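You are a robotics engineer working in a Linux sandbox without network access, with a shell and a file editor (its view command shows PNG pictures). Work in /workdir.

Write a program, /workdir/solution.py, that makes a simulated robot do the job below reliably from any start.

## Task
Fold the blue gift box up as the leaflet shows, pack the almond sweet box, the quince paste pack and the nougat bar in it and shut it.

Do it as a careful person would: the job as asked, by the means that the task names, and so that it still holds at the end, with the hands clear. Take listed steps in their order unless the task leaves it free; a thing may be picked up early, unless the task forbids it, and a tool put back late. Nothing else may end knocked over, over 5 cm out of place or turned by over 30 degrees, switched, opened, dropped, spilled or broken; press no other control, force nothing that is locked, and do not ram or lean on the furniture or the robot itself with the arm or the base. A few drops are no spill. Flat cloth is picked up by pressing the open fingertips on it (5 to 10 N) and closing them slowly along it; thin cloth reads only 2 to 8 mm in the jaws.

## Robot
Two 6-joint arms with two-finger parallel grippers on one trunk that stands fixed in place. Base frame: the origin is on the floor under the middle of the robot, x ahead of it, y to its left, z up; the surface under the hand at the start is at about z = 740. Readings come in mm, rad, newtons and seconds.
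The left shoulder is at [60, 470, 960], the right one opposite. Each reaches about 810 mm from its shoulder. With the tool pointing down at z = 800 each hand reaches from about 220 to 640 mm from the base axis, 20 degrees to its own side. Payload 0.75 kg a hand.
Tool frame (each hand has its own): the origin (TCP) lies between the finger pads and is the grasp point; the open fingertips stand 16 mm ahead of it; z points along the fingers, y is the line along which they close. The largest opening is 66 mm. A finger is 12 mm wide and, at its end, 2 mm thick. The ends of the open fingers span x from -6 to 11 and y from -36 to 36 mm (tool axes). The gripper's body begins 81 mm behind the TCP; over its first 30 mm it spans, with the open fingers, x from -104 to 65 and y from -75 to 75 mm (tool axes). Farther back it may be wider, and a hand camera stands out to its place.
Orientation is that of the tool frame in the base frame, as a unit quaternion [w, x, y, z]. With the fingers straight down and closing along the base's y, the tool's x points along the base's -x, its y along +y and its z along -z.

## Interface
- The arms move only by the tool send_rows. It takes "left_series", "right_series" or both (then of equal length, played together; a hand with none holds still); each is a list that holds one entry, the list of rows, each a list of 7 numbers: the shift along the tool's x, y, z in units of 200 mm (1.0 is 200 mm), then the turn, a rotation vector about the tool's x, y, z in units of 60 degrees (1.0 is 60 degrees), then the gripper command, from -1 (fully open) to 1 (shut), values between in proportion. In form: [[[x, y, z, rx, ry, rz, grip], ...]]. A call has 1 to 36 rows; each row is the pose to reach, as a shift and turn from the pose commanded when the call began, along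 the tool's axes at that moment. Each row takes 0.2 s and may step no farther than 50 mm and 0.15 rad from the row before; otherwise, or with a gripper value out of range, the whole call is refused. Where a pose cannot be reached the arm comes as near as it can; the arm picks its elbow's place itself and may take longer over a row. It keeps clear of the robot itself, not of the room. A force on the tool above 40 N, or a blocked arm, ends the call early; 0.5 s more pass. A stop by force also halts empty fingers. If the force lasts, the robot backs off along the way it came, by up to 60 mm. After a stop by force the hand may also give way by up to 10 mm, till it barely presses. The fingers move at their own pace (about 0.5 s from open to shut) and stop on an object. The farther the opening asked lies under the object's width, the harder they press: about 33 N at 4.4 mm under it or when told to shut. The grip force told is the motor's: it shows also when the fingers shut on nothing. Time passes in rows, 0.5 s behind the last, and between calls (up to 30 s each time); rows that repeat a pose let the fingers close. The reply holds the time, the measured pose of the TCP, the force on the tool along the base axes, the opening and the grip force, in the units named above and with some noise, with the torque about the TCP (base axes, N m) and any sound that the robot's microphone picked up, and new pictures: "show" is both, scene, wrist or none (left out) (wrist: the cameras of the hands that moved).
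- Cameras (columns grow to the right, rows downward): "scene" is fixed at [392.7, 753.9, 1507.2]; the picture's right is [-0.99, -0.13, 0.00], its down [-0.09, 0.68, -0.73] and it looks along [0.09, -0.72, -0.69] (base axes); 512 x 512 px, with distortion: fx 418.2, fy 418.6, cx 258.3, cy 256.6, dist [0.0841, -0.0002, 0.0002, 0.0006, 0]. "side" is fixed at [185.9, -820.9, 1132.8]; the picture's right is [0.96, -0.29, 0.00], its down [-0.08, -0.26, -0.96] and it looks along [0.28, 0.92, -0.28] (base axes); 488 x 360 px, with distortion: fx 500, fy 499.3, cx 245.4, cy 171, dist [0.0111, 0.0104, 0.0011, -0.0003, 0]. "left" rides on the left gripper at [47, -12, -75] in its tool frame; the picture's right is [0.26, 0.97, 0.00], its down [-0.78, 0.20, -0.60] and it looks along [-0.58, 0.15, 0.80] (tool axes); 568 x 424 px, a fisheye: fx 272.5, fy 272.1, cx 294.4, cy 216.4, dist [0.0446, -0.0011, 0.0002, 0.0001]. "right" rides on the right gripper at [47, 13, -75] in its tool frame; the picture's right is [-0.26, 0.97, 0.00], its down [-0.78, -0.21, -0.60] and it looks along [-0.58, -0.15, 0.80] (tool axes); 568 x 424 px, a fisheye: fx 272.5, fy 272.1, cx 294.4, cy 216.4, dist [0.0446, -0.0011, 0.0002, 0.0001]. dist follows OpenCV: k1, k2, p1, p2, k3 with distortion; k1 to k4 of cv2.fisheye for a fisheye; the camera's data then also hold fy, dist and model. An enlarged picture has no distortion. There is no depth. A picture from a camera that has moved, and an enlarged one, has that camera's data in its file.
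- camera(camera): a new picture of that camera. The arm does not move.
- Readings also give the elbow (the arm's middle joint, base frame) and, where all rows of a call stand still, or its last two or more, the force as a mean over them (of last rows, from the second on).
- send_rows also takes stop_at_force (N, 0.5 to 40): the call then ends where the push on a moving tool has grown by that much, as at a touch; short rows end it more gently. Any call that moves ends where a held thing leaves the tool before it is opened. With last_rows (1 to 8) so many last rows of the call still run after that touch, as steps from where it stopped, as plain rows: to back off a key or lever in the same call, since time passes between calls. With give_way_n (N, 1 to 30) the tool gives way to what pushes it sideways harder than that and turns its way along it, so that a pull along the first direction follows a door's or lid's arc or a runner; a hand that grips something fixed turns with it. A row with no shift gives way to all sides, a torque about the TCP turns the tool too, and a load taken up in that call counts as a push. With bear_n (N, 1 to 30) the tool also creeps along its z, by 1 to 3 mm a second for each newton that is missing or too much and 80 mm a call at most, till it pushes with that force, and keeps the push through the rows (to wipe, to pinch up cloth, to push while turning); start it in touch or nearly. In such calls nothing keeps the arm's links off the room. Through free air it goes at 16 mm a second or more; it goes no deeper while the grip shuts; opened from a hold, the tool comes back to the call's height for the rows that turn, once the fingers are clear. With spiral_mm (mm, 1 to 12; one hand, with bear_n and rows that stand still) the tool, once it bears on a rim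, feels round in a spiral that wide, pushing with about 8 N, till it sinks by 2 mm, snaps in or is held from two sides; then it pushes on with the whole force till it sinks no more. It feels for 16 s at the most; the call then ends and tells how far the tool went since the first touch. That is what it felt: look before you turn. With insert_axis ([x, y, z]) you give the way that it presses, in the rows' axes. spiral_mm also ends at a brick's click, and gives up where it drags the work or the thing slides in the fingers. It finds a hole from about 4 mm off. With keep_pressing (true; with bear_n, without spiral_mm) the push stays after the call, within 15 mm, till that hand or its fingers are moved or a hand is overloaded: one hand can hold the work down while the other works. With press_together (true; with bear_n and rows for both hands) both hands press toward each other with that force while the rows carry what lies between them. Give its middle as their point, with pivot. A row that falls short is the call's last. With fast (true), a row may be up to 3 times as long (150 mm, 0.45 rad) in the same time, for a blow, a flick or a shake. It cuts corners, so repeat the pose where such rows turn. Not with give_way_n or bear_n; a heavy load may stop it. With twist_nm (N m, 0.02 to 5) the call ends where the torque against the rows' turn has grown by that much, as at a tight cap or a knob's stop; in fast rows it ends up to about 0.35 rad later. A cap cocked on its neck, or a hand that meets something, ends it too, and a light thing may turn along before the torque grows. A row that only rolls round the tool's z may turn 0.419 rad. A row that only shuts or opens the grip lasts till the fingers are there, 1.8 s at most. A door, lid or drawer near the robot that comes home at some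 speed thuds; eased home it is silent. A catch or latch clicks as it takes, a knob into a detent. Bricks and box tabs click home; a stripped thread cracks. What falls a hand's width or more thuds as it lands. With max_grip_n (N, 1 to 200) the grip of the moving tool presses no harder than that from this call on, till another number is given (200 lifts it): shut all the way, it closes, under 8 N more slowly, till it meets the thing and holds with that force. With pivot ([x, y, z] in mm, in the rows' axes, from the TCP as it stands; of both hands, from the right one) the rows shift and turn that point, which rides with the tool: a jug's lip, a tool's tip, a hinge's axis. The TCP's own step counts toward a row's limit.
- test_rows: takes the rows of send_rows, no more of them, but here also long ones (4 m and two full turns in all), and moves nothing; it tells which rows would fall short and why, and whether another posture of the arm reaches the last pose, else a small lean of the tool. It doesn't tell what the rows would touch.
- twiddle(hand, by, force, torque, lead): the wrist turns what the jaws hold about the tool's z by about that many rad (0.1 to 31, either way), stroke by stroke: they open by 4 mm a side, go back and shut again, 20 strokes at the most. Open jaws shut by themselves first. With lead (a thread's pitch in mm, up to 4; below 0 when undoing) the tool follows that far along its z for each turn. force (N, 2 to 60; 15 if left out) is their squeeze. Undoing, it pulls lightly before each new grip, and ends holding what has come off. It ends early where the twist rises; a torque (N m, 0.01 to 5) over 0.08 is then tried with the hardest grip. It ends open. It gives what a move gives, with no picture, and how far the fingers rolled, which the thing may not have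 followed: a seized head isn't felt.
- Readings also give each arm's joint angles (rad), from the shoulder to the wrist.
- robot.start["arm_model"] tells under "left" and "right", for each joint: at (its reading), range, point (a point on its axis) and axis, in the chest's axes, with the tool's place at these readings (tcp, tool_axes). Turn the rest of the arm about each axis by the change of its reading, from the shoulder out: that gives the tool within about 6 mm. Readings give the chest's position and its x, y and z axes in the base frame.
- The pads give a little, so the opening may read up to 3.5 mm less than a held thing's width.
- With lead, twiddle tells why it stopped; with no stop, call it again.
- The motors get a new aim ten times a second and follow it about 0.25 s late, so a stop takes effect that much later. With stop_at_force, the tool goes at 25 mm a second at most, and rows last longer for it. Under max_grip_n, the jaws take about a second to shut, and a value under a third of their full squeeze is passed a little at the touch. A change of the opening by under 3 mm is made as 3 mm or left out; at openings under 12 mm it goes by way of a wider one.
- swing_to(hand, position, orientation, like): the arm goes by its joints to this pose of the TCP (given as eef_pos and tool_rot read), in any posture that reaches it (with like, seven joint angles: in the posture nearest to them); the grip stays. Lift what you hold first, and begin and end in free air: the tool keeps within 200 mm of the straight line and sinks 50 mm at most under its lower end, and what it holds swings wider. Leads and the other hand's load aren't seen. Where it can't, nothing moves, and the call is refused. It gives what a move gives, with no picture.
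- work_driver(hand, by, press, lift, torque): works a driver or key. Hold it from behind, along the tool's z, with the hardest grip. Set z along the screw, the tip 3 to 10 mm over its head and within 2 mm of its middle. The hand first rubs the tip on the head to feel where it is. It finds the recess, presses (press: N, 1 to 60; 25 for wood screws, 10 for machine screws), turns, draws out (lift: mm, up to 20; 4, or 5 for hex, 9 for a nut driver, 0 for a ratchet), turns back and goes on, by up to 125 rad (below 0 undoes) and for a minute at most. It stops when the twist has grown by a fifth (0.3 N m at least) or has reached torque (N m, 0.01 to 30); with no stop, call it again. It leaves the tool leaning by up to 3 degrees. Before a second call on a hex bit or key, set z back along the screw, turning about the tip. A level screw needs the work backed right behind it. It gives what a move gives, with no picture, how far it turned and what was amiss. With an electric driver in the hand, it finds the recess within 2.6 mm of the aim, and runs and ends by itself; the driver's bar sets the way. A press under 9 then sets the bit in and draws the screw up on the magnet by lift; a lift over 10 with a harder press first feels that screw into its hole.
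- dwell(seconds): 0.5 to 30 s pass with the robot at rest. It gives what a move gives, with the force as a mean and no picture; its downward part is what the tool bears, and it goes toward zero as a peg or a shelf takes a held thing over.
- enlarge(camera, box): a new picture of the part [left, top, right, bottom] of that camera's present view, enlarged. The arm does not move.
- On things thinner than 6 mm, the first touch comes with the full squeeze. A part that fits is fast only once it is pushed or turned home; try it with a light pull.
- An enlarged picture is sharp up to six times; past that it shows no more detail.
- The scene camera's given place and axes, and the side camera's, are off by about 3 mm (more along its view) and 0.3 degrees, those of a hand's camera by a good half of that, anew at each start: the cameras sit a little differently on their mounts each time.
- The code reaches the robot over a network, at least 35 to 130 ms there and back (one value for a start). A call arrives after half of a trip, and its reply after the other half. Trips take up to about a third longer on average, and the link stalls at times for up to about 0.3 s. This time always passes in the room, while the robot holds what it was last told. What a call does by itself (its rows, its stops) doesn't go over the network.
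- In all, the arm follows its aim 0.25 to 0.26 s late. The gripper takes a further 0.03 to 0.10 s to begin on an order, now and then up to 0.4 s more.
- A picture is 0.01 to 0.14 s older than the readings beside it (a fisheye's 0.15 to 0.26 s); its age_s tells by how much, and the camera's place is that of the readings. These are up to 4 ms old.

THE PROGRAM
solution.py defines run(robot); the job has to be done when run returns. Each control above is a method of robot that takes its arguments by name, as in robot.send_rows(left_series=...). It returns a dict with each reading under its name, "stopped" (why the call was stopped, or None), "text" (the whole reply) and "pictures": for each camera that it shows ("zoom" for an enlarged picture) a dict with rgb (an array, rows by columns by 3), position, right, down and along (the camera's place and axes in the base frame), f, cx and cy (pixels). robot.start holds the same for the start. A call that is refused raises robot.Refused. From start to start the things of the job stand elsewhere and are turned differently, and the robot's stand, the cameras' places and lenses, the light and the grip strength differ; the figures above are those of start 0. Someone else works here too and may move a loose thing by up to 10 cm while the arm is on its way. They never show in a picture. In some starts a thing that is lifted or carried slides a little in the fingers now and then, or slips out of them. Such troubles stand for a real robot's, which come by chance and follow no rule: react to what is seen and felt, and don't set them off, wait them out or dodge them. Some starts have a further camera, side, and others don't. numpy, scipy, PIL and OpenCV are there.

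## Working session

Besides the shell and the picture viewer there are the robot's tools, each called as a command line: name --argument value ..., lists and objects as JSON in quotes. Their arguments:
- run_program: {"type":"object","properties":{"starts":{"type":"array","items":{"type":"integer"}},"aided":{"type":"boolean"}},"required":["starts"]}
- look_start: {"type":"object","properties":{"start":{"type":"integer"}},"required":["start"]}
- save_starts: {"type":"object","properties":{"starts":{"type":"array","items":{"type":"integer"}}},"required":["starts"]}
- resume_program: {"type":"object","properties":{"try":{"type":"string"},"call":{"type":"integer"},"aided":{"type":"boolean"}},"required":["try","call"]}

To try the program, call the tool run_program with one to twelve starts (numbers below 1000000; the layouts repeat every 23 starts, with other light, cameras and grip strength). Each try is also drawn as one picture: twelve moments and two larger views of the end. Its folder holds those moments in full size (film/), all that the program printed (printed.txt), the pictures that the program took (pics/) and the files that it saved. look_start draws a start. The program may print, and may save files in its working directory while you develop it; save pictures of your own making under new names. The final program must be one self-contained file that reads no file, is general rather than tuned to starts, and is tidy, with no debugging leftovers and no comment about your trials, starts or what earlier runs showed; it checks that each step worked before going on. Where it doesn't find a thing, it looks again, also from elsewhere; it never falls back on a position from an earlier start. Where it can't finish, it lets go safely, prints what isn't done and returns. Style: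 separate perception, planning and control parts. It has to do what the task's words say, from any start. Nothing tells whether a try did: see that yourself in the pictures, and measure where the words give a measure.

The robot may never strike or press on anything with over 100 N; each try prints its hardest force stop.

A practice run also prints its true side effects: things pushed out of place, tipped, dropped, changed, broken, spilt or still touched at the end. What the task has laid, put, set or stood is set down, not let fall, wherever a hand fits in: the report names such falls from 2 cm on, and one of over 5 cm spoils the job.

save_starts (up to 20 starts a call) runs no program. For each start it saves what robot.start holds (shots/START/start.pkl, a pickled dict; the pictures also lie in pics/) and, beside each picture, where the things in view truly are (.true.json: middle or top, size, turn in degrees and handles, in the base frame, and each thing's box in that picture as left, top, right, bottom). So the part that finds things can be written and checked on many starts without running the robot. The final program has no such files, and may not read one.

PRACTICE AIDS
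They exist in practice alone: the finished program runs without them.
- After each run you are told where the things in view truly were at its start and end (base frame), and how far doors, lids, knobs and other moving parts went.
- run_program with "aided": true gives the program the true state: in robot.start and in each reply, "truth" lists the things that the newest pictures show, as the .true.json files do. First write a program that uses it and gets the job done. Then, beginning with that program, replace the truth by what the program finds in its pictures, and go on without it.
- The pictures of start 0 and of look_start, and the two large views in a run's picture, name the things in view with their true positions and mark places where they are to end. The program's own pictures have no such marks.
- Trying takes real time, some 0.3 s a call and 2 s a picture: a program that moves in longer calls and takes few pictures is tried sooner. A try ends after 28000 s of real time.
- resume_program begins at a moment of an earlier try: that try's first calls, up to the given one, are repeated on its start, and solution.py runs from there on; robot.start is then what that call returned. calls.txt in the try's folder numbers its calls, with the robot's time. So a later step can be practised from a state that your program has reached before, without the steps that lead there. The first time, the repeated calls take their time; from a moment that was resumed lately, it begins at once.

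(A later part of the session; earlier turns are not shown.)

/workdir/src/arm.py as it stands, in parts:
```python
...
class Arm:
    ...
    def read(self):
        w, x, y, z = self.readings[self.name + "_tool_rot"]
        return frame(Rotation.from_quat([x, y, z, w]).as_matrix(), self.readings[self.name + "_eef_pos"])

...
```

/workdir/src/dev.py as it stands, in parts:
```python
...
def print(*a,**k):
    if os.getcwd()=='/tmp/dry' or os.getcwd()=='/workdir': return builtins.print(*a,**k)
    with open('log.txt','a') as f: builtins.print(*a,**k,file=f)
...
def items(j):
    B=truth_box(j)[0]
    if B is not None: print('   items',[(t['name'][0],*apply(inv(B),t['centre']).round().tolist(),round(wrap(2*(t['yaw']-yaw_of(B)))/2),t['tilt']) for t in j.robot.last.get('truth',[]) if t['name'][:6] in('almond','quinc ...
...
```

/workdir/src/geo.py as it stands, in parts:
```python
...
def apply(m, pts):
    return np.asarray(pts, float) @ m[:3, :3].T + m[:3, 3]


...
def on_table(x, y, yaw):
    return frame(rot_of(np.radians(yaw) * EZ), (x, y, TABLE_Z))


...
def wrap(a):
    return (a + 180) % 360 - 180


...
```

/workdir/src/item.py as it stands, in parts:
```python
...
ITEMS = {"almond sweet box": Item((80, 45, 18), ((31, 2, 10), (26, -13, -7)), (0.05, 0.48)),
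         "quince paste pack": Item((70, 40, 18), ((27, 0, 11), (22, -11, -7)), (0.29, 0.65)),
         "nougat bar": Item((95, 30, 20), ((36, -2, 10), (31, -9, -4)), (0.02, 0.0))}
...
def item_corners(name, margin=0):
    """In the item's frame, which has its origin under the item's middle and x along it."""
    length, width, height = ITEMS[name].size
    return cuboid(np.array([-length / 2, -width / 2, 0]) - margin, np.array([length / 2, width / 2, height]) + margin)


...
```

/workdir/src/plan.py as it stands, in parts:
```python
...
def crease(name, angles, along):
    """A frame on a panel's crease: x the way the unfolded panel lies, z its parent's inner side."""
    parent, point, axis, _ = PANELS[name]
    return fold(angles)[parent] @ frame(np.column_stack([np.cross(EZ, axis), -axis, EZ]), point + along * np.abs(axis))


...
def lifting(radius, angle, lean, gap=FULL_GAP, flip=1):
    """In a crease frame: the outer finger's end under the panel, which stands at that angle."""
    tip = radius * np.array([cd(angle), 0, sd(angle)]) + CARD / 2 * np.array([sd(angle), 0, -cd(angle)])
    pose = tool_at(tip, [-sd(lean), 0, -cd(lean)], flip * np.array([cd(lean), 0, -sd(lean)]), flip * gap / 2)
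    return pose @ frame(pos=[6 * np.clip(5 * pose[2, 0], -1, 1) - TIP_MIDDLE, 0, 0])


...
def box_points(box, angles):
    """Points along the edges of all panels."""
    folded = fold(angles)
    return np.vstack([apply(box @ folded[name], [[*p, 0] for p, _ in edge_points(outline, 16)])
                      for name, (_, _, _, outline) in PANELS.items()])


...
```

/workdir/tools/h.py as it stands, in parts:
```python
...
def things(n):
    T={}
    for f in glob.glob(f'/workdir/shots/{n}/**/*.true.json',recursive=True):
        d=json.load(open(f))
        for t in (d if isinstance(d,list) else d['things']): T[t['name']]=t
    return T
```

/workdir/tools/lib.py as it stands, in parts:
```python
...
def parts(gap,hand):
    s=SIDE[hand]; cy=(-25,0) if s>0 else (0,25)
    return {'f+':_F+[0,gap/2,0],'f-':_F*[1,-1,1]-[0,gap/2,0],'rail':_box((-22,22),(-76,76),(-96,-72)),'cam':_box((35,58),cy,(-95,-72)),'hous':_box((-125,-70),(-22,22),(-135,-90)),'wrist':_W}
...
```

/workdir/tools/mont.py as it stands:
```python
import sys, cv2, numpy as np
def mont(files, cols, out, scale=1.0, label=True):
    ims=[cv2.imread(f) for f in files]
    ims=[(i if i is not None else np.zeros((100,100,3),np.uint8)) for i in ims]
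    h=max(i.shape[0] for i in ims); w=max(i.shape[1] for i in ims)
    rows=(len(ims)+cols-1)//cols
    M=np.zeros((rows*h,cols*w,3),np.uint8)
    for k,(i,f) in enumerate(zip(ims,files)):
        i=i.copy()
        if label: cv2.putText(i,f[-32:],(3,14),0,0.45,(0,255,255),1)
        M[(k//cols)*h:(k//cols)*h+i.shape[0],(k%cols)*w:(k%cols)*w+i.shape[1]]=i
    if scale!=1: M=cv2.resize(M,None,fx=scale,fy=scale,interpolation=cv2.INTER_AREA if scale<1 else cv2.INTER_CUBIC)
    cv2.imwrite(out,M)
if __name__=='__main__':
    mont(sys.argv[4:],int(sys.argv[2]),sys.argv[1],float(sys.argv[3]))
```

View /workdir/view/m.png

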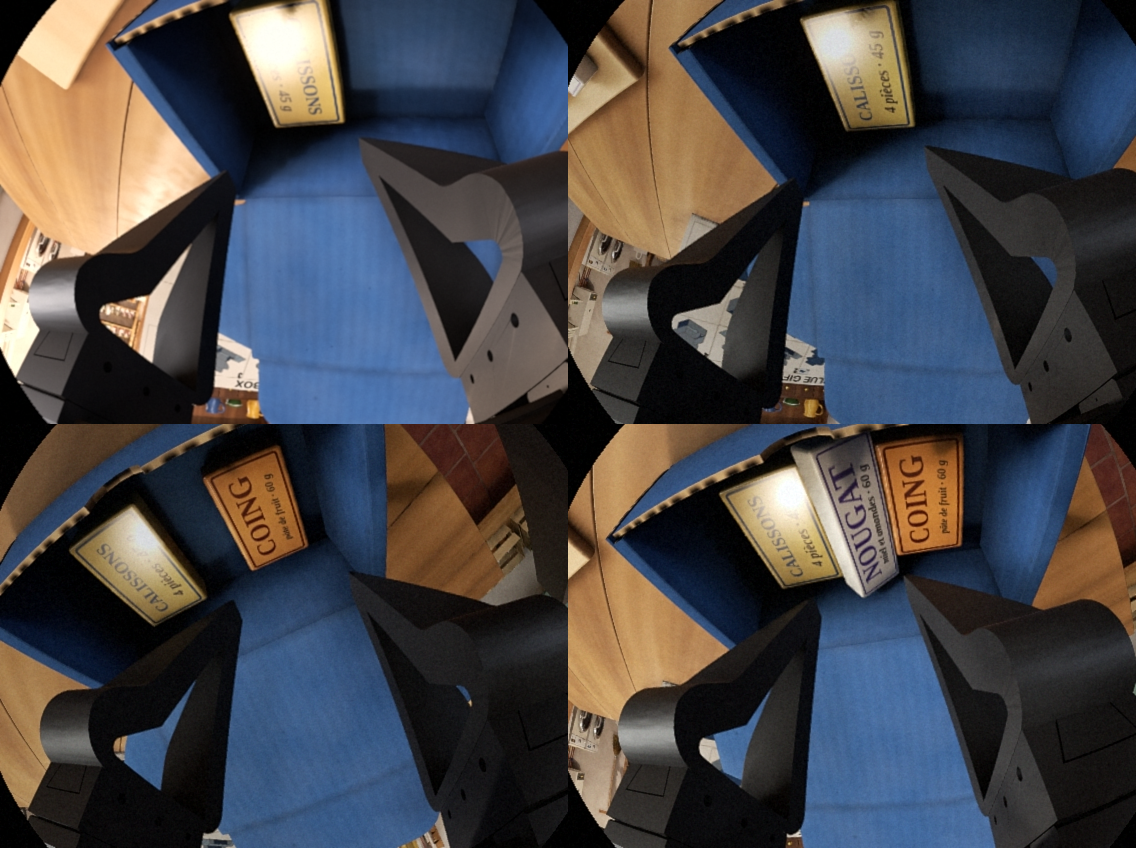

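```bash
cd /workdir; for s in 10 12 6 7; do echo "--- $s"; sed -n '/== 1/,$p' runs/071_start$s/log.txt | cut -c1-150 | head -75; done
```

```text
--- 10
== 1 t=306
#204 382,162,85 0.98  e(-2 0 -1) front=94 LFE=-38 RFE=-38
#221 384,103,90 0.98  e(-1 0 -0) 
#250 380,112,90 0.95  e(1 1 -1) back=93 LBE=-43 lid=-34(+6) RBE=-43(+36) tuck=10
== 2 t=470
#267 367,219,158 0.97  e(1 1 -0) RBE=-43(+32)
#290 366,220,158 0.98  e(1 1 -0) back=82 LI=21(+11) RBE=89
#306 366,219,157 0.98  e(1 1 -0) front=84 LI=21(+12) RFE=87
#320 366,220,157 0.98  e(1 -0 -0) LI=21(+9)
#335 366,220,157 0.98  e(1 -0 -0) 
   stop 341 ft hand): the force on the tool passed its limit at 41 N (the re
#349 365,209,153 0.98  e(1 0 -0) 
#366 365,219,158 0.98  e(1 -0 -0) RI=28 RO=52
#389 365,220,158 0.98  e(1 -0 0) 
#403 366,219,158 0.98  e(-0 1 -0) 
   pinch 9.0
   ! 409 heard: click, click
   down [ -5.8 -85.8   5.4] [ 1.3 -0.5 12.1]
#416 366,218,158 0.98  e(-1 1 0) back=88 RI=98
#428 366,219,158 0.98  e(-1 0 0) RI=86(+9)
== 3 t=896
#448 401,132,-14 0.94  e(1 -2 0) RO=90 RR=93
#472 406,127,-16 0.95  e(2 -3 0) front=90 LBE=84
#488 405,128,-15 0.95  e(1 -2 -0) LFE=91
#502 405,130,-15 0.96  e(0 -0 -0) LO=42
#515 405,131,-15 0.96  e(1 1 0) LI=27 LO=51
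   pinch 13.4
   down [ 4.2 85.2  7.4] [-3.6 -2.5 25.1]
#528 404,132,-14 0.97  e(1 -0 0) LI=108 LO=90 LR=70
#539 404,132,-13 0.97  e(1 -0 1) 
#551 403,132,-14 0.97  e(1 -1 0) 
#563 403,132,-13 0.97  e(1 -0 1) 
#573 403,135,-14 0.96  e(0 2 0) LI=64(+30) LO=52(+4)
#584 403,134,-14 0.96  e(-0 1 -0) LI=64(+30)
TROUBLE could not press the left tabs home
--- 12
== 1 t=354
#228 383,166,84 0.97  e(-1 1 0) front=94 LFE=-38 RFE=-38(-5)
#245 386,105,90 0.98  e(-1 0 0) 
#274 381,114,90 0.96  e(0 2 0) back=93 LBE=-43 lid=-33(+6) RBE=-43(+24) tuck=10
== 2 t=519
#291 366,219,158 0.97  e(4 0 1) back=87 LFE=-38(-8) RBE=-43(+26)
#314 365,220,158 0.97  e(4 -1 1) back=81 LFE=-38(-8) RBE=90 RFE=-38(-8)
#330 366,219,158 0.97  e(3 -0 1) front=87 LFE=-38(-9) LI=23(+8) RFE=86
#342 366,219,158 0.98  e(3 -0 1) LFE=-38(-9)
#356 366,219,158 0.97  e(3 -0 1) LFE=-38(-9) LI=23(+7)
   pinch 8.6
   ! 362 heard: click, click
   down [ -4.2 -84.8   4.3] [ 2.4 -4.8 11.2]
#369 370,217,157 0.97  e(-1 0 0) back=88 LBE=-43(+12) LFE=-38(-9) RI=98
#381 368,219,158 0.98  e(1 -0 1) LBE=-43(+12) LFE=-38(-9) RI=86(+9)
== 3 t=783
#401 404,133,-13 0.92  e(3 -1 1) RO=90 RR=93
#425 409,131,-15 0.95  e(1 -3 1) LBE=86
#441 409,133,-14 0.94  e(1 -2 1) LFE=90(-5)
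#455 411,131,-13 0.93  e(4 -2 2) LFE=90(-7) LO=42
#476 395,137,-14 0.95  e(1 -1 1) LI=28 tuck=10(-11)
#498 396,140,-13 0.94  e(1 -1 1) LI=29(+11) LO=52
   pinch 13.2
   down [ 6.6 85.6  7.5] [-4.  -1.7 21.9]
#511 396,141,-13 0.96  e(1 -1 0) LI=108 LO=90 LR=70
#522 396,140,-13 0.96  e(1 -1 1) 
#534 396,140,-13 0.96  e(1 -1 1) 
#545 396,140,-13 0.96  e(1 -1 0) 
#557 396,143,-13 0.95  e(1 2 -0) LI=63(+30) LO=52
#569 396,143,-14 0.95  e(1 1 -0) LI=65(+30)
TROUBLE could not press the left tabs home
--- 6
== 1 t=338
   stop 213 row 4 (left hand): the force on the tool passed its limit at 40 
Trying to fold the panel 'front': stopped in row 4 (left hand): the force on the tool passed its limit at 40 N (the readings are from after the stop);
#225 381,166,83 0.98  e(-0 1 -0) front=79 LFE=-8 RFE=-8(-8)
#240 386,107,90 0.98  e(-1 1 -0) 
#271 380,117,90 0.96  e(0 -0 0) back=93 LBE=-43 lid=-33(+4) RBE=-43(+15) tuck=9
== 2 t=487
#287 365,217,159 0.97  e(3 0 -0) LFE=-8(-8) RBE=-43(+32) RFE=-8(-8) RI=21(+7)
#310 363,218,159 0.97  e(4 -0 1) back=81(+5) LFE=-8(-8) RBE=89
#326 365,217,159 0.98  e(2 0 0) front=73 LFE=-8(-8) RFE=85(+5)
#338 365,217,159 0.98  e(2 -1 0) LFE=-7(-8)
#352 360,219,159 0.97  e(8 -1 1) back=68(+9) front=63(-9) LBE=-43(+8) LFE=-7(-8) LI=22(+8) lid=-32(-13)
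   stop 355 row 18 (left hand): the force on the tool passed its limit at 40
Trying to roll the right inner wall in: stopped in row 18 (left hand): the force on the tool passed its limit at 40 N (the readings are from after the
#365 365,217,158 0.98  e(2 -0 0) LFE=-7(-8)
   stop 368 row 18 (left hand): the force on the tool passed its limit at 40
Trying to roll the right inner wall in: stopped in row 18 (left hand): the force on the tool passed its limit at 40 N (the readings are from after the
#378 364,219,159 0.98  e(3 -0 0) LFE=-7(-8) LI=22(+7)
   pinch 42.1
   stop 384 row 2 (left hand): the force on the tool passed its limit at 46 
Trying to roll the right inner wall in: stopped in row 2 (left hand): the force on the tool passed its limit at 46 N (the readings are from after the 
#394 364,219,159 0.98  e(2 0 0) LFE=-6(-10)
   stop 398 row 3 (left hand): the force on the tool passed its limit at 43 
Trying to roll the right inner wall in: stopped in row 3 (left hand): the force on the tool passed its limit at 43 N (the readings are from after the 
#408 364,218,159 0.98  e(1 0 0) LFE=-6(-9)
   stop 412 row 3 (left hand): the force on the tool passed its limit at 45 
Trying to roll the right inner wall in: stopped in row 3 (left hand): the force on the tool passed its limit at 45 N (the readings are from after the 
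#422 364,219,159 0.98  e(1 0 0) LFE=-6(-9)
TROUBLE could not roll the right inner wall in
--- 7
== 1 t=383
#251 379,162,83 0.98  e(-1 -1 0) front=92 LFE=-31 RFE=-31(-9)
#267 385,105,90 0.98  e(-1 -1 0) 
#298 381,114,90 0.96  e(1 -1 0) back=93 LBE=-42 lid=-32(+4) RBE=-42(+38) tuck=8
== 2 t=548
#315 366,219,158 0.98  e(1 0 1) RBE=-42(+38)
#338 366,220,158 0.98  e(0 -0 1) back=81 RBE=90
#354 370,219,155 0.98  e(0 -0 0) front=79 RFE=82(+4)
#366 370,219,155 0.98  e(0 -1 0) 
#381 369,220,155 0.98  e(1 -1 0) 
   pinch 8.4
   down [ -7.2 -84.5  12.5] [-3.1 -0.2 23.5]
#398 370,219,156 0.98  e(-2 0 0) 
   pinch 8.8
   down [ -1.3 -85.8   3.2] [ 2.5 -1.4  9.9]
#411 370,220,156 0.98  e(-2 0 1) 
   pinch 8.4
   down [ -7.6 -85.3   9.4] [ 1.2 -0.5 19.4]
#424 369,220,156 0.98  e(-0 0 1) 
   pinch 8.8
   down [ -5.4 -85.2   5.9] [ 3.  -4.1 11.1]
#437 369,221,156 0.98  e(0 -0 1) 
   pinch 8.8
   down [ -2.7 -84.6   3.1] [ 2.5 -3.6  9. ]
#450 369,221,156 0.98  e(1 -0 1) 
TROUBLE could not roll the right inner wall in
```

```bash
cd /workdir; cat tools/h.py; cat > /tmp/a.py <<'E'
exec(open('/workdir/tools/h.py').read())
T=things(0); print({k:{a:b for a,b in v.items() if a in('centre','size','yaw')} for k,v in T.items() if 'gift box ' not in k})
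E
python3 /tmp/a.py
```

```text
exec(open('/workdir/tools/srch.py').read())
import json,glob
PLAT=(170,890)
base={'front':90,'back':89,**{f'{s} {n}':90 for s in HANDS for n in('outer','rim','inner','front ear','back ear')}}
def run(seq,B,h):
    c=CH[h]; q=c.posture(B@seq[0]); Q=[]; ok=True; R=[]
    for P in seq:
        q=c.solve(B@P,q); Q.append(q); ok&=c.reaches(B@P,q); p=c.links(q)[1]; R.append(np.linalg.norm(p[4]-p[1]))
    Q=np.degrees(Q); return f'{"" if ok else "X"} j4 {Q[:,3].min():.0f}..{Q[:,3].max():.0f} j5 {Q[:,4].min():.0f}..{Q[:,4].max():.0f} j6 {Q[:,5].min():.0f}..{Q[:,5].max():.0f} r{max(R):.0f}'
def things(n):
    T={}
    for f in glob.glob(f'/workdir/shots/{n}/**/*.true.json',recursive=True):
        d=json.load(open(f))
        for t in (d if isinstance(d,list) else d['things']): T[t['name']]=t
    return T
{'blue gift box': {'centre': [377.0, 130.0, 741.0], 'size': [176.0, 113.0, 3.0], 'yaw': -90.0}, 'almond sweet box': {'centre': [588.0, -241.0, 761.0], 'size': [80.0, 45.0, 18.0], 'yaw': -126.0}, 'quince paste pack': {'centre': [520.0, -186.0, 761.0], 'size': [70.0, 40.0, 18.0], 'yaw': -135.0}, 'nougat bar': {'centre': [457.0, -137.0, 762.0], 'size': [95.0, 30.0, 20.0], 'yaw': -125.0}}
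```

```bash
cd /workdir; cat > /tmp/a.py <<'E'
exec(open('/workdir/tools/h.py').read())
for n in range(23):
    T=things(n); b=T['blue gift box']; B=on_table(*b['centre'][:2],b['yaw']+90); P=box_points(B,{})
    s=f"{n:2d} box {b['centre'][0]:.0f},{b['centre'][1]:.0f},{wrap(b['yaw']+90):4.0f} x{P[:,0].min():.0f}..{P[:,0].max():.0f} y{P[:,1].min():.0f}..{P[:,1].max():.0f} |"
    for k in ITEMS:
        t=T[k]; c=apply(on_table(*t['centre'][:2],t['yaw']),item_corners(k)); i=c[:,1].argmax(); s+=f" {k[0]} ({c[i,0]:.0f},{c[i,1]:.0f})"
    print(s,[k for k in T if k not in ITEMS and 'gift' not in k])
E
python3 /tmp/a.py; python3 tools/mont.py view/m.png 6 0.62 $(for n in 9 4 20 13 3 7 5 6 12 14 15 16 17 18 19 21 22 2; do echo shots/$n/pics/000_scene.png; done)
```

```text
 0 box 377,130,   0 x258..663 y-90..350 | a (593,-195) q (531,-147) n (472,-89) []
 1 box 344,244,  10 x212..634 y20..468 | a (391,-147) q (465,-94) n (506,-37) []
 2 box 387,148, -36 x222..652 y-73..351 | a (379,-141) q (402,-234) n (432,-306) ['sweets board']
 3 box 328,274,  20 x183..615 y53..495 | a (355,-37) q (332,-118) n (284,-198) ['sweets board']
 4 box 343,133, -37 x176..606 y-89..334 | a (475,-253) q (565,-247) n (630,-220) ['sweets board']
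 5 box 415,146,  13 x279..705 y-78..370 | a (394,-138) q (394,-223) n (371,-312) ['sweets board']
 6 box 430,238,  13 x294..720 y14..462 | a (347,-36) q (439,-63) n (517,-74) ['sweets board']
 7 box 398,234,  11 x265..688 y10..458 | a (510,-112) q (439,-78) n (371,-32) []
 8 box 290,206,  19 x147..577 y-16..428 | a (397,-81) q (351,-151) n (282,-213) ['sweets board']
 9 box 333,51,  24 x183..616 y-167..269 | a (400,-308) q (491,-306) n (557,-283) ['sweets board']
10 box 304,183,  23 x155..588 y-36..402 | a (356,-248) q (290,-158) n (372,-87) ['sweets board']
11 box 317,205, -15 x179..607 y-18..428 | a (380,-161) q (468,-142) n (528,-105) ['sweets board']
12 box 402,135,  19 x259..689 y-87..357 | a (538,-233) q (469,-196) n (403,-147) []
13 box 296,82, -15 x158..586 y-141..305 | a (479,-211) q (413,-264) n (327,-301) ['sweets board']
14 box 313,25,  -7 x185..603 y-199..249 | a (543,-232) q (465,-228) n (384,-210) []
15 box 306,134, -10 x174..596 y-90..358 | a (392,-293) q (317,-210) n (395,-132) ['sweets board']
16 box 373,126,  31 x215..647 y-84..339 | a (423,-135) q (357,-227) n (441,-307) ['sweets board']
17 box 379,237,  10 x247..669 y13..461 | a (486,-97) q (421,-150) n (336,-188) ['sweets board']
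18 box 346,144,   3 x223..634 y-78..366 | a (472,-119) q (545,-180) n (612,-220) ['sweets board']
19 box 354,156,   7 x226..644 y-68..380 | a (453,-195) q (377,-175) n (300,-143) ['sweets board']
20 box 385,37,  64 x169..601 y-116..318 | a (466,-262) q (390,-240) n (315,-205) ['sweets board']
21 box 316,220, -32 x157..588 y5..429 | a (514,-92) q (434,-119) n (340,-124) ['sweets board']
22 box 345,209,  37 x178..608 y8..431 | a (313,-59) q (402,-90) n (479,-105) []
```

View /workdir/view/m.png

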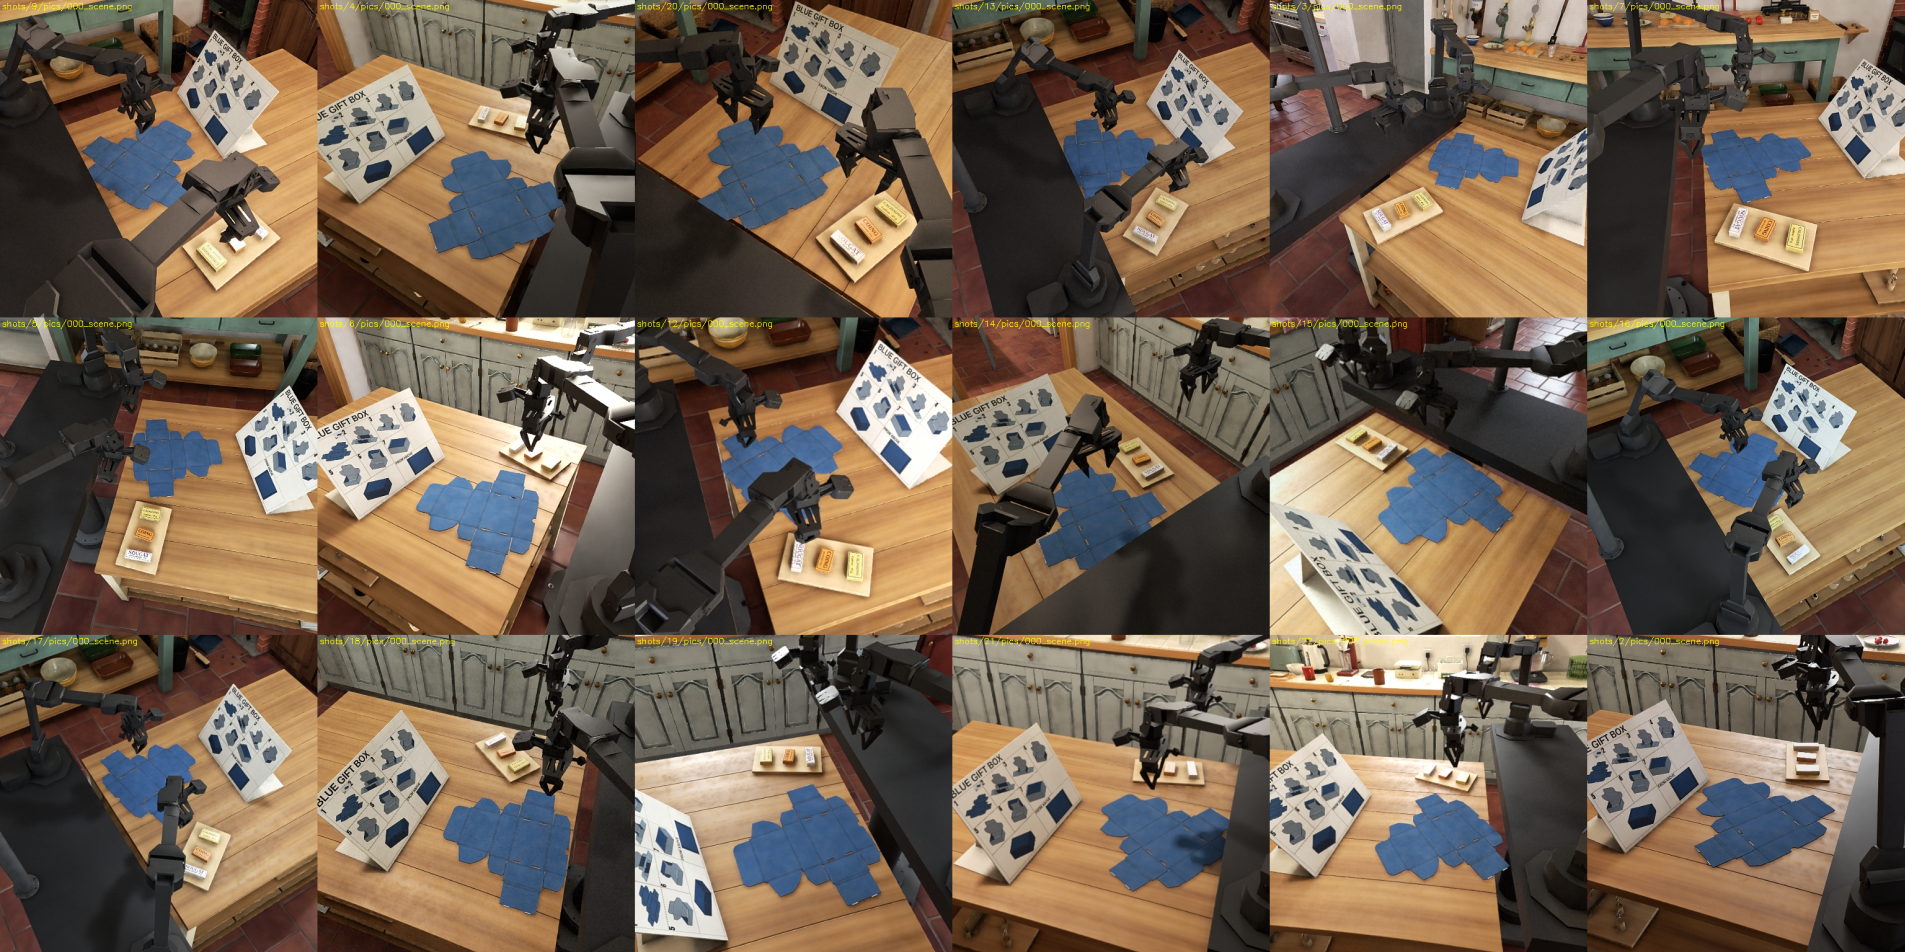

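```bash
cd /workdir; cat > /tmp/a.py <<'E'
exec(open('/workdir/tools/h.py').read())
B=on_table(380,160,90); at=B@crease("front",{},30)
for key in [(70,4,38,66),(51,5,38,66),(48,45,42,66),(48,100,42,40),(48,136,45,26),(50,75,42,40),(90,70,42,40),(66,4,28,66),(51,5,28,66),(48,45,36,66)]:
    P=at@lifting(*key,flip=-1); s=str(key)
    for k,X in parts(key[3],'right').items():
        X=apply(P,X); m=X[:,2]<740+38
        if m.any(): i=X[m][:,1].argmin(); s+=f' {k} {X[m][i]-[0,0,740]}'
        else: s+=f' {k} z{X[:,2].min()-740:.0f}'
    print(s)
E
python3 /tmp/a.py; sed -n '205,226p' runs/071_start3/calls.txt | cut -c1-160; sed -n '208,216p' runs/071_start6/calls.txt | cut -c1-160
```

```text
(70, 4, 38, 66) f+ z46 f- [378.1 -22.5  37.2] rail z48 cam z95 hous z95 wrist z91
(51, 5, 38, 66) f+ z45 f- [378.1  -3.5  36.8] rail z47 cam z94 hous z95 wrist z91
(48, 45, 42, 66) f+ z79 f- [359.3  58.2  37.2] rail z71 cam z122 hous z121 wrist z116
(48, 100, 42, 40) f+ z76 f- z48 rail z77 cam z128 hous z126 wrist z122
(48, 136, 45, 26) f+ z54 f- [358.2 129.6  37. ] rail z54 cam z107 hous z105 wrist z99
(50, 75, 42, 40) f+ z76 f- z48 rail z77 cam z128 hous z127 wrist z122
(90, 70, 42, 40) f+ z112 f- z84 rail z113 cam z164 hous z163 wrist z158
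(66, 4, 28, 66) f+ [356.   95.8  35.6] f- [373.7  -5.   36.3] rail z62 cam z98 hous z103 wrist z102
(51, 5, 28, 66) f+ [356.  110.8  35.4] f- [373.7  10.   36.2] rail z62 cam z98 hous z103 wrist z102
(48, 45, 36, 66) f+ z73 f- [358.2  61.4  36.6] rail z80 cam z125 hous z127 wrist z123
205 353.1 s camera
206 354.4 s send_rows
207 355.6 s send_rows
208 357.1 s send_rows
209 361.5 s send_rows
210 362.3 s send_rows
211 363.3 s send_rows
212 364.4 s send_rows
213 365.6 s send_rows
214 370.7 s send_rows
215 372.1 s send_rows
216 387.7 s dwell
217 392.0 s send_rows
218 396.2 s send_rows
219 398.9 s send_rows
220 401.7 s send_rows
221 402.8 s dwell
222 402.9 s camera
223 406.4 s send_rows
224 407.5 s dwell
225 407.6 s camera
226 414.5 s send_rows
208 351.0 s send_rows
209 351.7 s send_rows
210 352.7 s send_rows
211 353.9 s send_rows
212 358.9 s send_rows
213 360.4 s send_rows
214 361.8 s send_rows
215 363.2 s send_rows
216 364.3 s send_rows
```

```bash
cd /workdir; grep -h 'Trying\|glance' runs/071_start*/log.txt | cut -c1-130 | sort | uniq -c; sed -n '/== 5/,$p' runs/071_start5/log.txt | cut -c1-170;  sed -n '/== 6/,$p' runs/071_start11/log.txt | cut -c1-170 | head -24; sed -n '/== 6/,$p' runs/071_start8/log.txt | cut -c1-170; sed -n '/== 0/,/== 1/p' runs/071_start{3,7,5}/log.txt | cut -c1-120
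```

```text
      1    glance 0.63 19118
      1    glance 0.87 18751
      1    glance 0.87 18839
      1    glance 0.87 35594
      1    glance 0.88 32490
      1    glance 0.88 8012
      1 Trying to fold the panel 'front': stopped in row 4 (left hand): the force on the tool passed its limit at 40 N (the readings are f
      1 Trying to fold the panel 'left inner': send_rows was refused: row 1 steps farther than a row can; nothing moved
      1 Trying to fold the panel 'lid': stopped in row 14 (left hand): the force on the tool passed its limit at 43 N (the readings are fr
      1 Trying to fold the panel 'lid': stopped in row 6 (left hand): the arm was blocked (hand on the robot's body); the commanded pose i
      1 Trying to fold the panel 'lid': the box seems to have been moved
      2 Trying to roll the right inner wall in: stopped in row 18 (left hand): the force on the tool passed its limit at 40 N (the reading
      1 Trying to roll the right inner wall in: stopped in row 2 (left hand): the force on the tool passed its limit at 46 N (the readings
      1 Trying to roll the right inner wall in: stopped in row 3 (left hand): the force on the tool passed its limit at 43 N (the readings
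      1 Trying to roll the right inner wall in: stopped in row 3 (left hand): the force on the tool passed its limit at 45 N (the readings
== 5 t=1300
#656 339,104,-11 0.96  e(1 -2 0) front=90
#692 340,104,-11 0.96  e(2 -2 0) RW=95
#714 340,105,-10 0.97  e(2 -2 0) 
#736 341,105,-10 0.97  e(2 -2 0) 
== 6 t=1538
#745 through:2 l [ 87.6 -14.2 189.6] F [ 9 -4  2] g60/0.1 dB [-2  2  0]  back=91 LW=79 lid=-14 RI=88 tuck=67
#746 through:2 l [ 43.  -14.6 171.9] F [ 7 -4  4] g60/0.1 dB [-2  2  0]  lid=5 tuck=84
#747 through:2 l [ 25.4 -14.7 153.9] F [ 5 -4  4] g48/1.2 dB [-2  2  0]  lid=14 tuck=110
#748 through:2 l [ 21.5 -15.2 138.8] F [-7  3  3] g40/0.8 dB [-2  2  0]  lid=16 tuck=128
#749 through:2 l [ -1.1 -10.2 119.1] F [ 7 -4  4] g40/2.6 dB [-5  4  0]  LW=84 lid=28 RFE=90 tuck=133
#750 through:2 l [ -8.6 -12.8 110.8] F [ 4 -3  7] g41/4.5 dB [-16   2   1]  tuck=138
#751 through:2 l [-12.6 -13.3  95.5] F [ 5 -1 10] g41/5.6 dB [-30   2   1]  tuck=130
#752 through:2 l [-37.4 -15.   82.5] F [0 1 0] g66/1.2 dB [-51   0  -2]  lid=21 tuck=81
#753 through:2 l [-35.2 -18.9  77. ] F [-5 10 20] g66/1.2 dB [-54   0  -2]  tuck=91
#754 shut_lid:28 l [-35.4 -19.1  77. ] F [ 0  4 30] g66/0.9 dB [-54   0  -2]  
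#756 shut_lid:30 l [-45.9 -14.1 107.5] F [ 0  1 -4] g66/0.1 dB [-66   4   0]  lid=6 tuck=78
   stop 760 row 14 (left hand): the force on the tool passed its limit at 43
Trying to fold the panel 'lid': stopped in row 14 (left hand): the force on the tool passed its limit at 43 N (the readings are from after the stop); the commanded pose i
#776 254,141,42 0.77x4  e(17 16 -8) t26 LW=128(-48) lid=-1(+31) RW=74(+21) tuck=42(-22)
   glance 0.63 19118
Trying to fold the panel 'lid': the box seems to have been moved
#793 213,141,48 0.75x4  e(-10 46 -0) t27 LW=128(-55) lid=-1(+25) RW=74(+17) tuck=42(-9)
   glance 0.87 18839
#799 through:2 l [  4.9 -14.9 161.3] F [-1 -1  5] g60/0.7 dB [  7 -38  -9] t27 LW=137 lid=4 RR=91 tuck=83
#800 through:2 l [  3.  -15.7 158.5] F [-1  4  4] g60/1.2 dB [  8 -35 -11] t27 LW=140 lid=7 tuck=106
#801 through:2 l [ -0.8 -12.3 139.6] F [-2  1  8] g48/2.3 dB [  6 -31 -13] t21 LW=131 lid=13 tuck=120
#802 through:2 l [ -2.5 -13.3 132.5] F [-7 -3  6] g41/2.9 dB [ 14 -29 -10] t21 back=89 LR=91 LW=133 lid=17
#803 through:2 l [ -7.5 -15.5 124.7] F [ 5 13 21] g44/11.8 dB [ 15 -29  -9] t20 lid=20
#804 through:2 l [-13.2 -20.1 103.9] F [3 2 7] g49/6.6 dB [  0 -29 -13] t23 back=91 LW=143 lid=9 tuck=123
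   ! 805 left hand out of reach, approached as far as the arm can: row 2 (row 2: the arm would meet
#805 through:2 l [-12.5 -21.   98.7] F [8 6 9] g47/8.2 dB [ -3 -28 -14] t22 tuck=125
   stop 806 row 6 (left hand): the arm was blocked (hand on the robot's body
Trying to fold the panel 'lid': stopped in row 6 (left hand): the arm was blocked (hand on the robot's body); the commanded pose is now the measured one
   ! 809 heard: thud, thud, thud
TROUBLE the box cannot be made out
== 6 t=1559
#761 through:2 l [ 87.3 -15.2 189.6] F [11 -5  2] g60/0.1 dB [-2  2  0]  back=90 LW=97 lid=-15 RI=90 RR=90 tuck=68
#762 through:2 l [ 43.8 -15.4 170.4] F [ 8 -5  3] g60/0.8 dB [-2  2  0]  lid=4 tuck=87
#763 through:2 l [ 25.6 -15.1 151. ] F [ 6 -3  3] g48/1.3 dB [-2  2  0]  front=90 lid=13 tuck=111
#764 through:2 l [ 21.  -15.2 137.6] F [-8  3  4] g41/1.3 dB [-2  2  0]  lid=18 tuck=130
#765 through:2 l [ -6.4 -11.1 114.2] F [ 5 -5  0] g40/2.1 dB [-3  4  0]  lid=36 RFE=90
#766 through:2 l [-15.4 -11.5 100.3] F [ 3 -4  2] g40/2.2 dB [-3  4  0]  lid=48
#767 through:2 l [-20.4 -12.5  85.9] F [0 1 5] g40/2.8 dB [-3  3  0]  lid=60
#768 through:2 l [-35.4 -13.9  82.7] F [ 0  1 -2] g66/0.1 dB [-4  2  0]  tuck=95
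#769 through:2 l [-44.1 -15.3  62.2] F [-7  8  8] g66/0.1 dB [-4  1  0]  lid=85 tuck=60
#770 shut_lid:28 l [-44.4 -15.6  60.9] F [ 0  0 19] g66/0.2 dB [-4  1  0]  tuck=51
#772 shut_lid:30 l [-46.6 -14.9 106.8] F [ 1  0 -3] g66/0.0 dB [-8  5 -1]  lid=59 tuck=63
#778 338,113,-12 0.94  e(-1 1 -0) lid=54
#783 through:2 l [-32.7 -12.9 103.7] F [-5  3  1] g60/0.1 dB [ 1 -1  0]  lid=64 tuck=66
#784 through:2 l [-32.8 -14.8 112.5] F [ 2 -4 -1] g60/0.2 dB [ 2 -2  1]  lid=60 tuck=80
#785 through:2 l [-24.  -10.2  98.5] F [-1  0  3] g47/0.3 dB [17  1  0]  lid=65 tuck=84
#786 through:2 l [-20.  -11.   90.9] F [-5  4  2] g40/0.3 dB [22  2  1]  lid=66 tuck=88
#787 through:2 l [-20.6 -11.   90. ] F [-2  5  2] g40/1.1 dB [22  2  1]  
#788 through:2 l [-21.1 -11.9  90.2] F [0 1 0] g40/0.4 dB [23  1  1]  tuck=85
#789 through:2 l [-22.8 -14.4  86.4] F [1 0 3] g40/0.2 dB [23  0  1]  lid=70 tuck=82
#790 through:2 l [-39.8 -15.9  82.2] F [ 0  1 -3] g66/0.0 dB [23  0  1]  lid=71 tuck=74
#791 through:2 l [-47.3 -16.4  63.2] F [-5  7  8] g66/0.1 dB [23  0  1]  lid=86 tuck=56
#792 shut_lid:28 l [-47.1 -16.8  62.2] F [-1  1 17] g66/0.1 dB [23  0  1]  tuck=45
#794 shut_lid:30 l [-48.6 -15.1 106. ] F [ 0  0 -4] g66/0.1 dB [21  3  0]  lid=62 tuck=57
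== 6 t=1495
#725 through:2 l [ 86.9 -12.6 186.7] F [10 -5  2] g60/0.0 dB [-1  1  0]  back=91 LW=96 lid=-12 RI=88 tuck=66
#726 through:2 l [ 41.7 -12.6 168. ] F [ 8 -3  4] g61/0.4 dB [-1  1  0]  lid=8 tuck=83
#727 through:2 l [ 23.8 -12.5 149.8] F [ 5 -1  3] g48/1.1 dB [-1  1  0]  front=91 lid=17 tuck=108
#728 through:2 l [ 18.7 -13.4 135.3] F [-10   2   3] g40/1.4 dB [-1  1  0]  lid=21 tuck=127
#729 through:2 l [ -8.8  -9.7 112.8] F [ 5 -5  2] g40/1.3 dB [-1  2  0]  lid=39 tuck=124
#730 through:2 l [-18.2  -9.2  98. ] F [ 4 -4  1] g41/2.7 dB [-1  2  0]  lid=52
#731 through:2 l [-23.9  -9.2  84.9] F [ 0 -1  5] g41/3.0 dB [-1  2  0]  lid=62 tuck=121
#732 through:2 l [-39.3 -10.7  79.8] F [-1  2  0] g66/0.8 dB [-4  0  0]  lid=65 tuck=105
#733 through:2 l [-48.  -11.3  58. ] F [-4  6  4] g66/0.5 dB [-4  0  0]  lid=88 tuck=91
#734 shut_lid:28 l [-48.3 -10.9  55.2] F [-3  4  9] g66/0.5 dB [-4  0  0]  lid=91 tuck=88
#736 shut_lid:30 l [-51.5 -12.9 103.7] F [ 0  1 -3] g66/0.0 dB [-4  0  0]  
#748 338,104,-11 0.90x4  e(-1 1 -0) 
== 7 t=1586
== 0 t=97
   ! 62 right hand out of reach, approached as far as the arm can: row 2 (row 2: the arm would mee
#70 341,270,13 0.99  e(-0 -1 -0) 
#89 347,266,1 0.99  e(-1 0 0) 
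#107 347,268,2 0.99  e(-0 1 0) LI=22
#125 346,268,2 0.98  e(-1 1 0) RI=21
#144 377,166,74 0.98  e(0 1 0) 
#163 383,161,87 0.98  e(-0 1 -0) 
#183 382,160,87 0.98  e(0 0 -0) front=24
#202 383,161,87 0.98  e(0 0 -0) tuck=23
== 1 t=348
== 0 t=96
Trying to fold the panel 'left inner': send_rows was refused: row 1 steps farther than a row can; nothing moved
#75 394,225,11 0.99  e(-0 -0 0) 
#94 355,256,7 0.99  e(0 0 0) 
#113 348,260,3 0.99  e(-0 -0 0) 
#132 349,261,3 0.99  e(0 -1 0) LI=22
#150 347,260,3 0.99  e(-0 0 0) RI=22
#169 385,178,67 0.99  e(-1 -1 0) 
#188 385,166,83 0.99  e(-1 -0 0) 
#209 378,160,83 0.99  e(-1 0 0) front=17
#229 379,160,83 0.99  e(-1 -0 0) tuck=22
== 1 t=383
== 0 t=99
#70 350,252,4 0.99  e(-1 -0 -0) 
#89 349,262,1 0.99  e(-1 -1 -0) 
#108 355,259,2 0.99  e(-1 -0 0) 
#127 355,260,2 0.99  e(-1 -0 0) LI=21
#147 354,259,2 0.99  e(-1 -0 0) RI=22
#166 378,177,69 0.98  e(-1 0 0) 
#185 383,165,84 0.99  e(-2 1 -0) 
#206 380,165,85 0.98  e(-2 1 -0) front=18
#224 380,165,85 0.98  e(-1 1 -0) tuck=23
== 1 t=381
```

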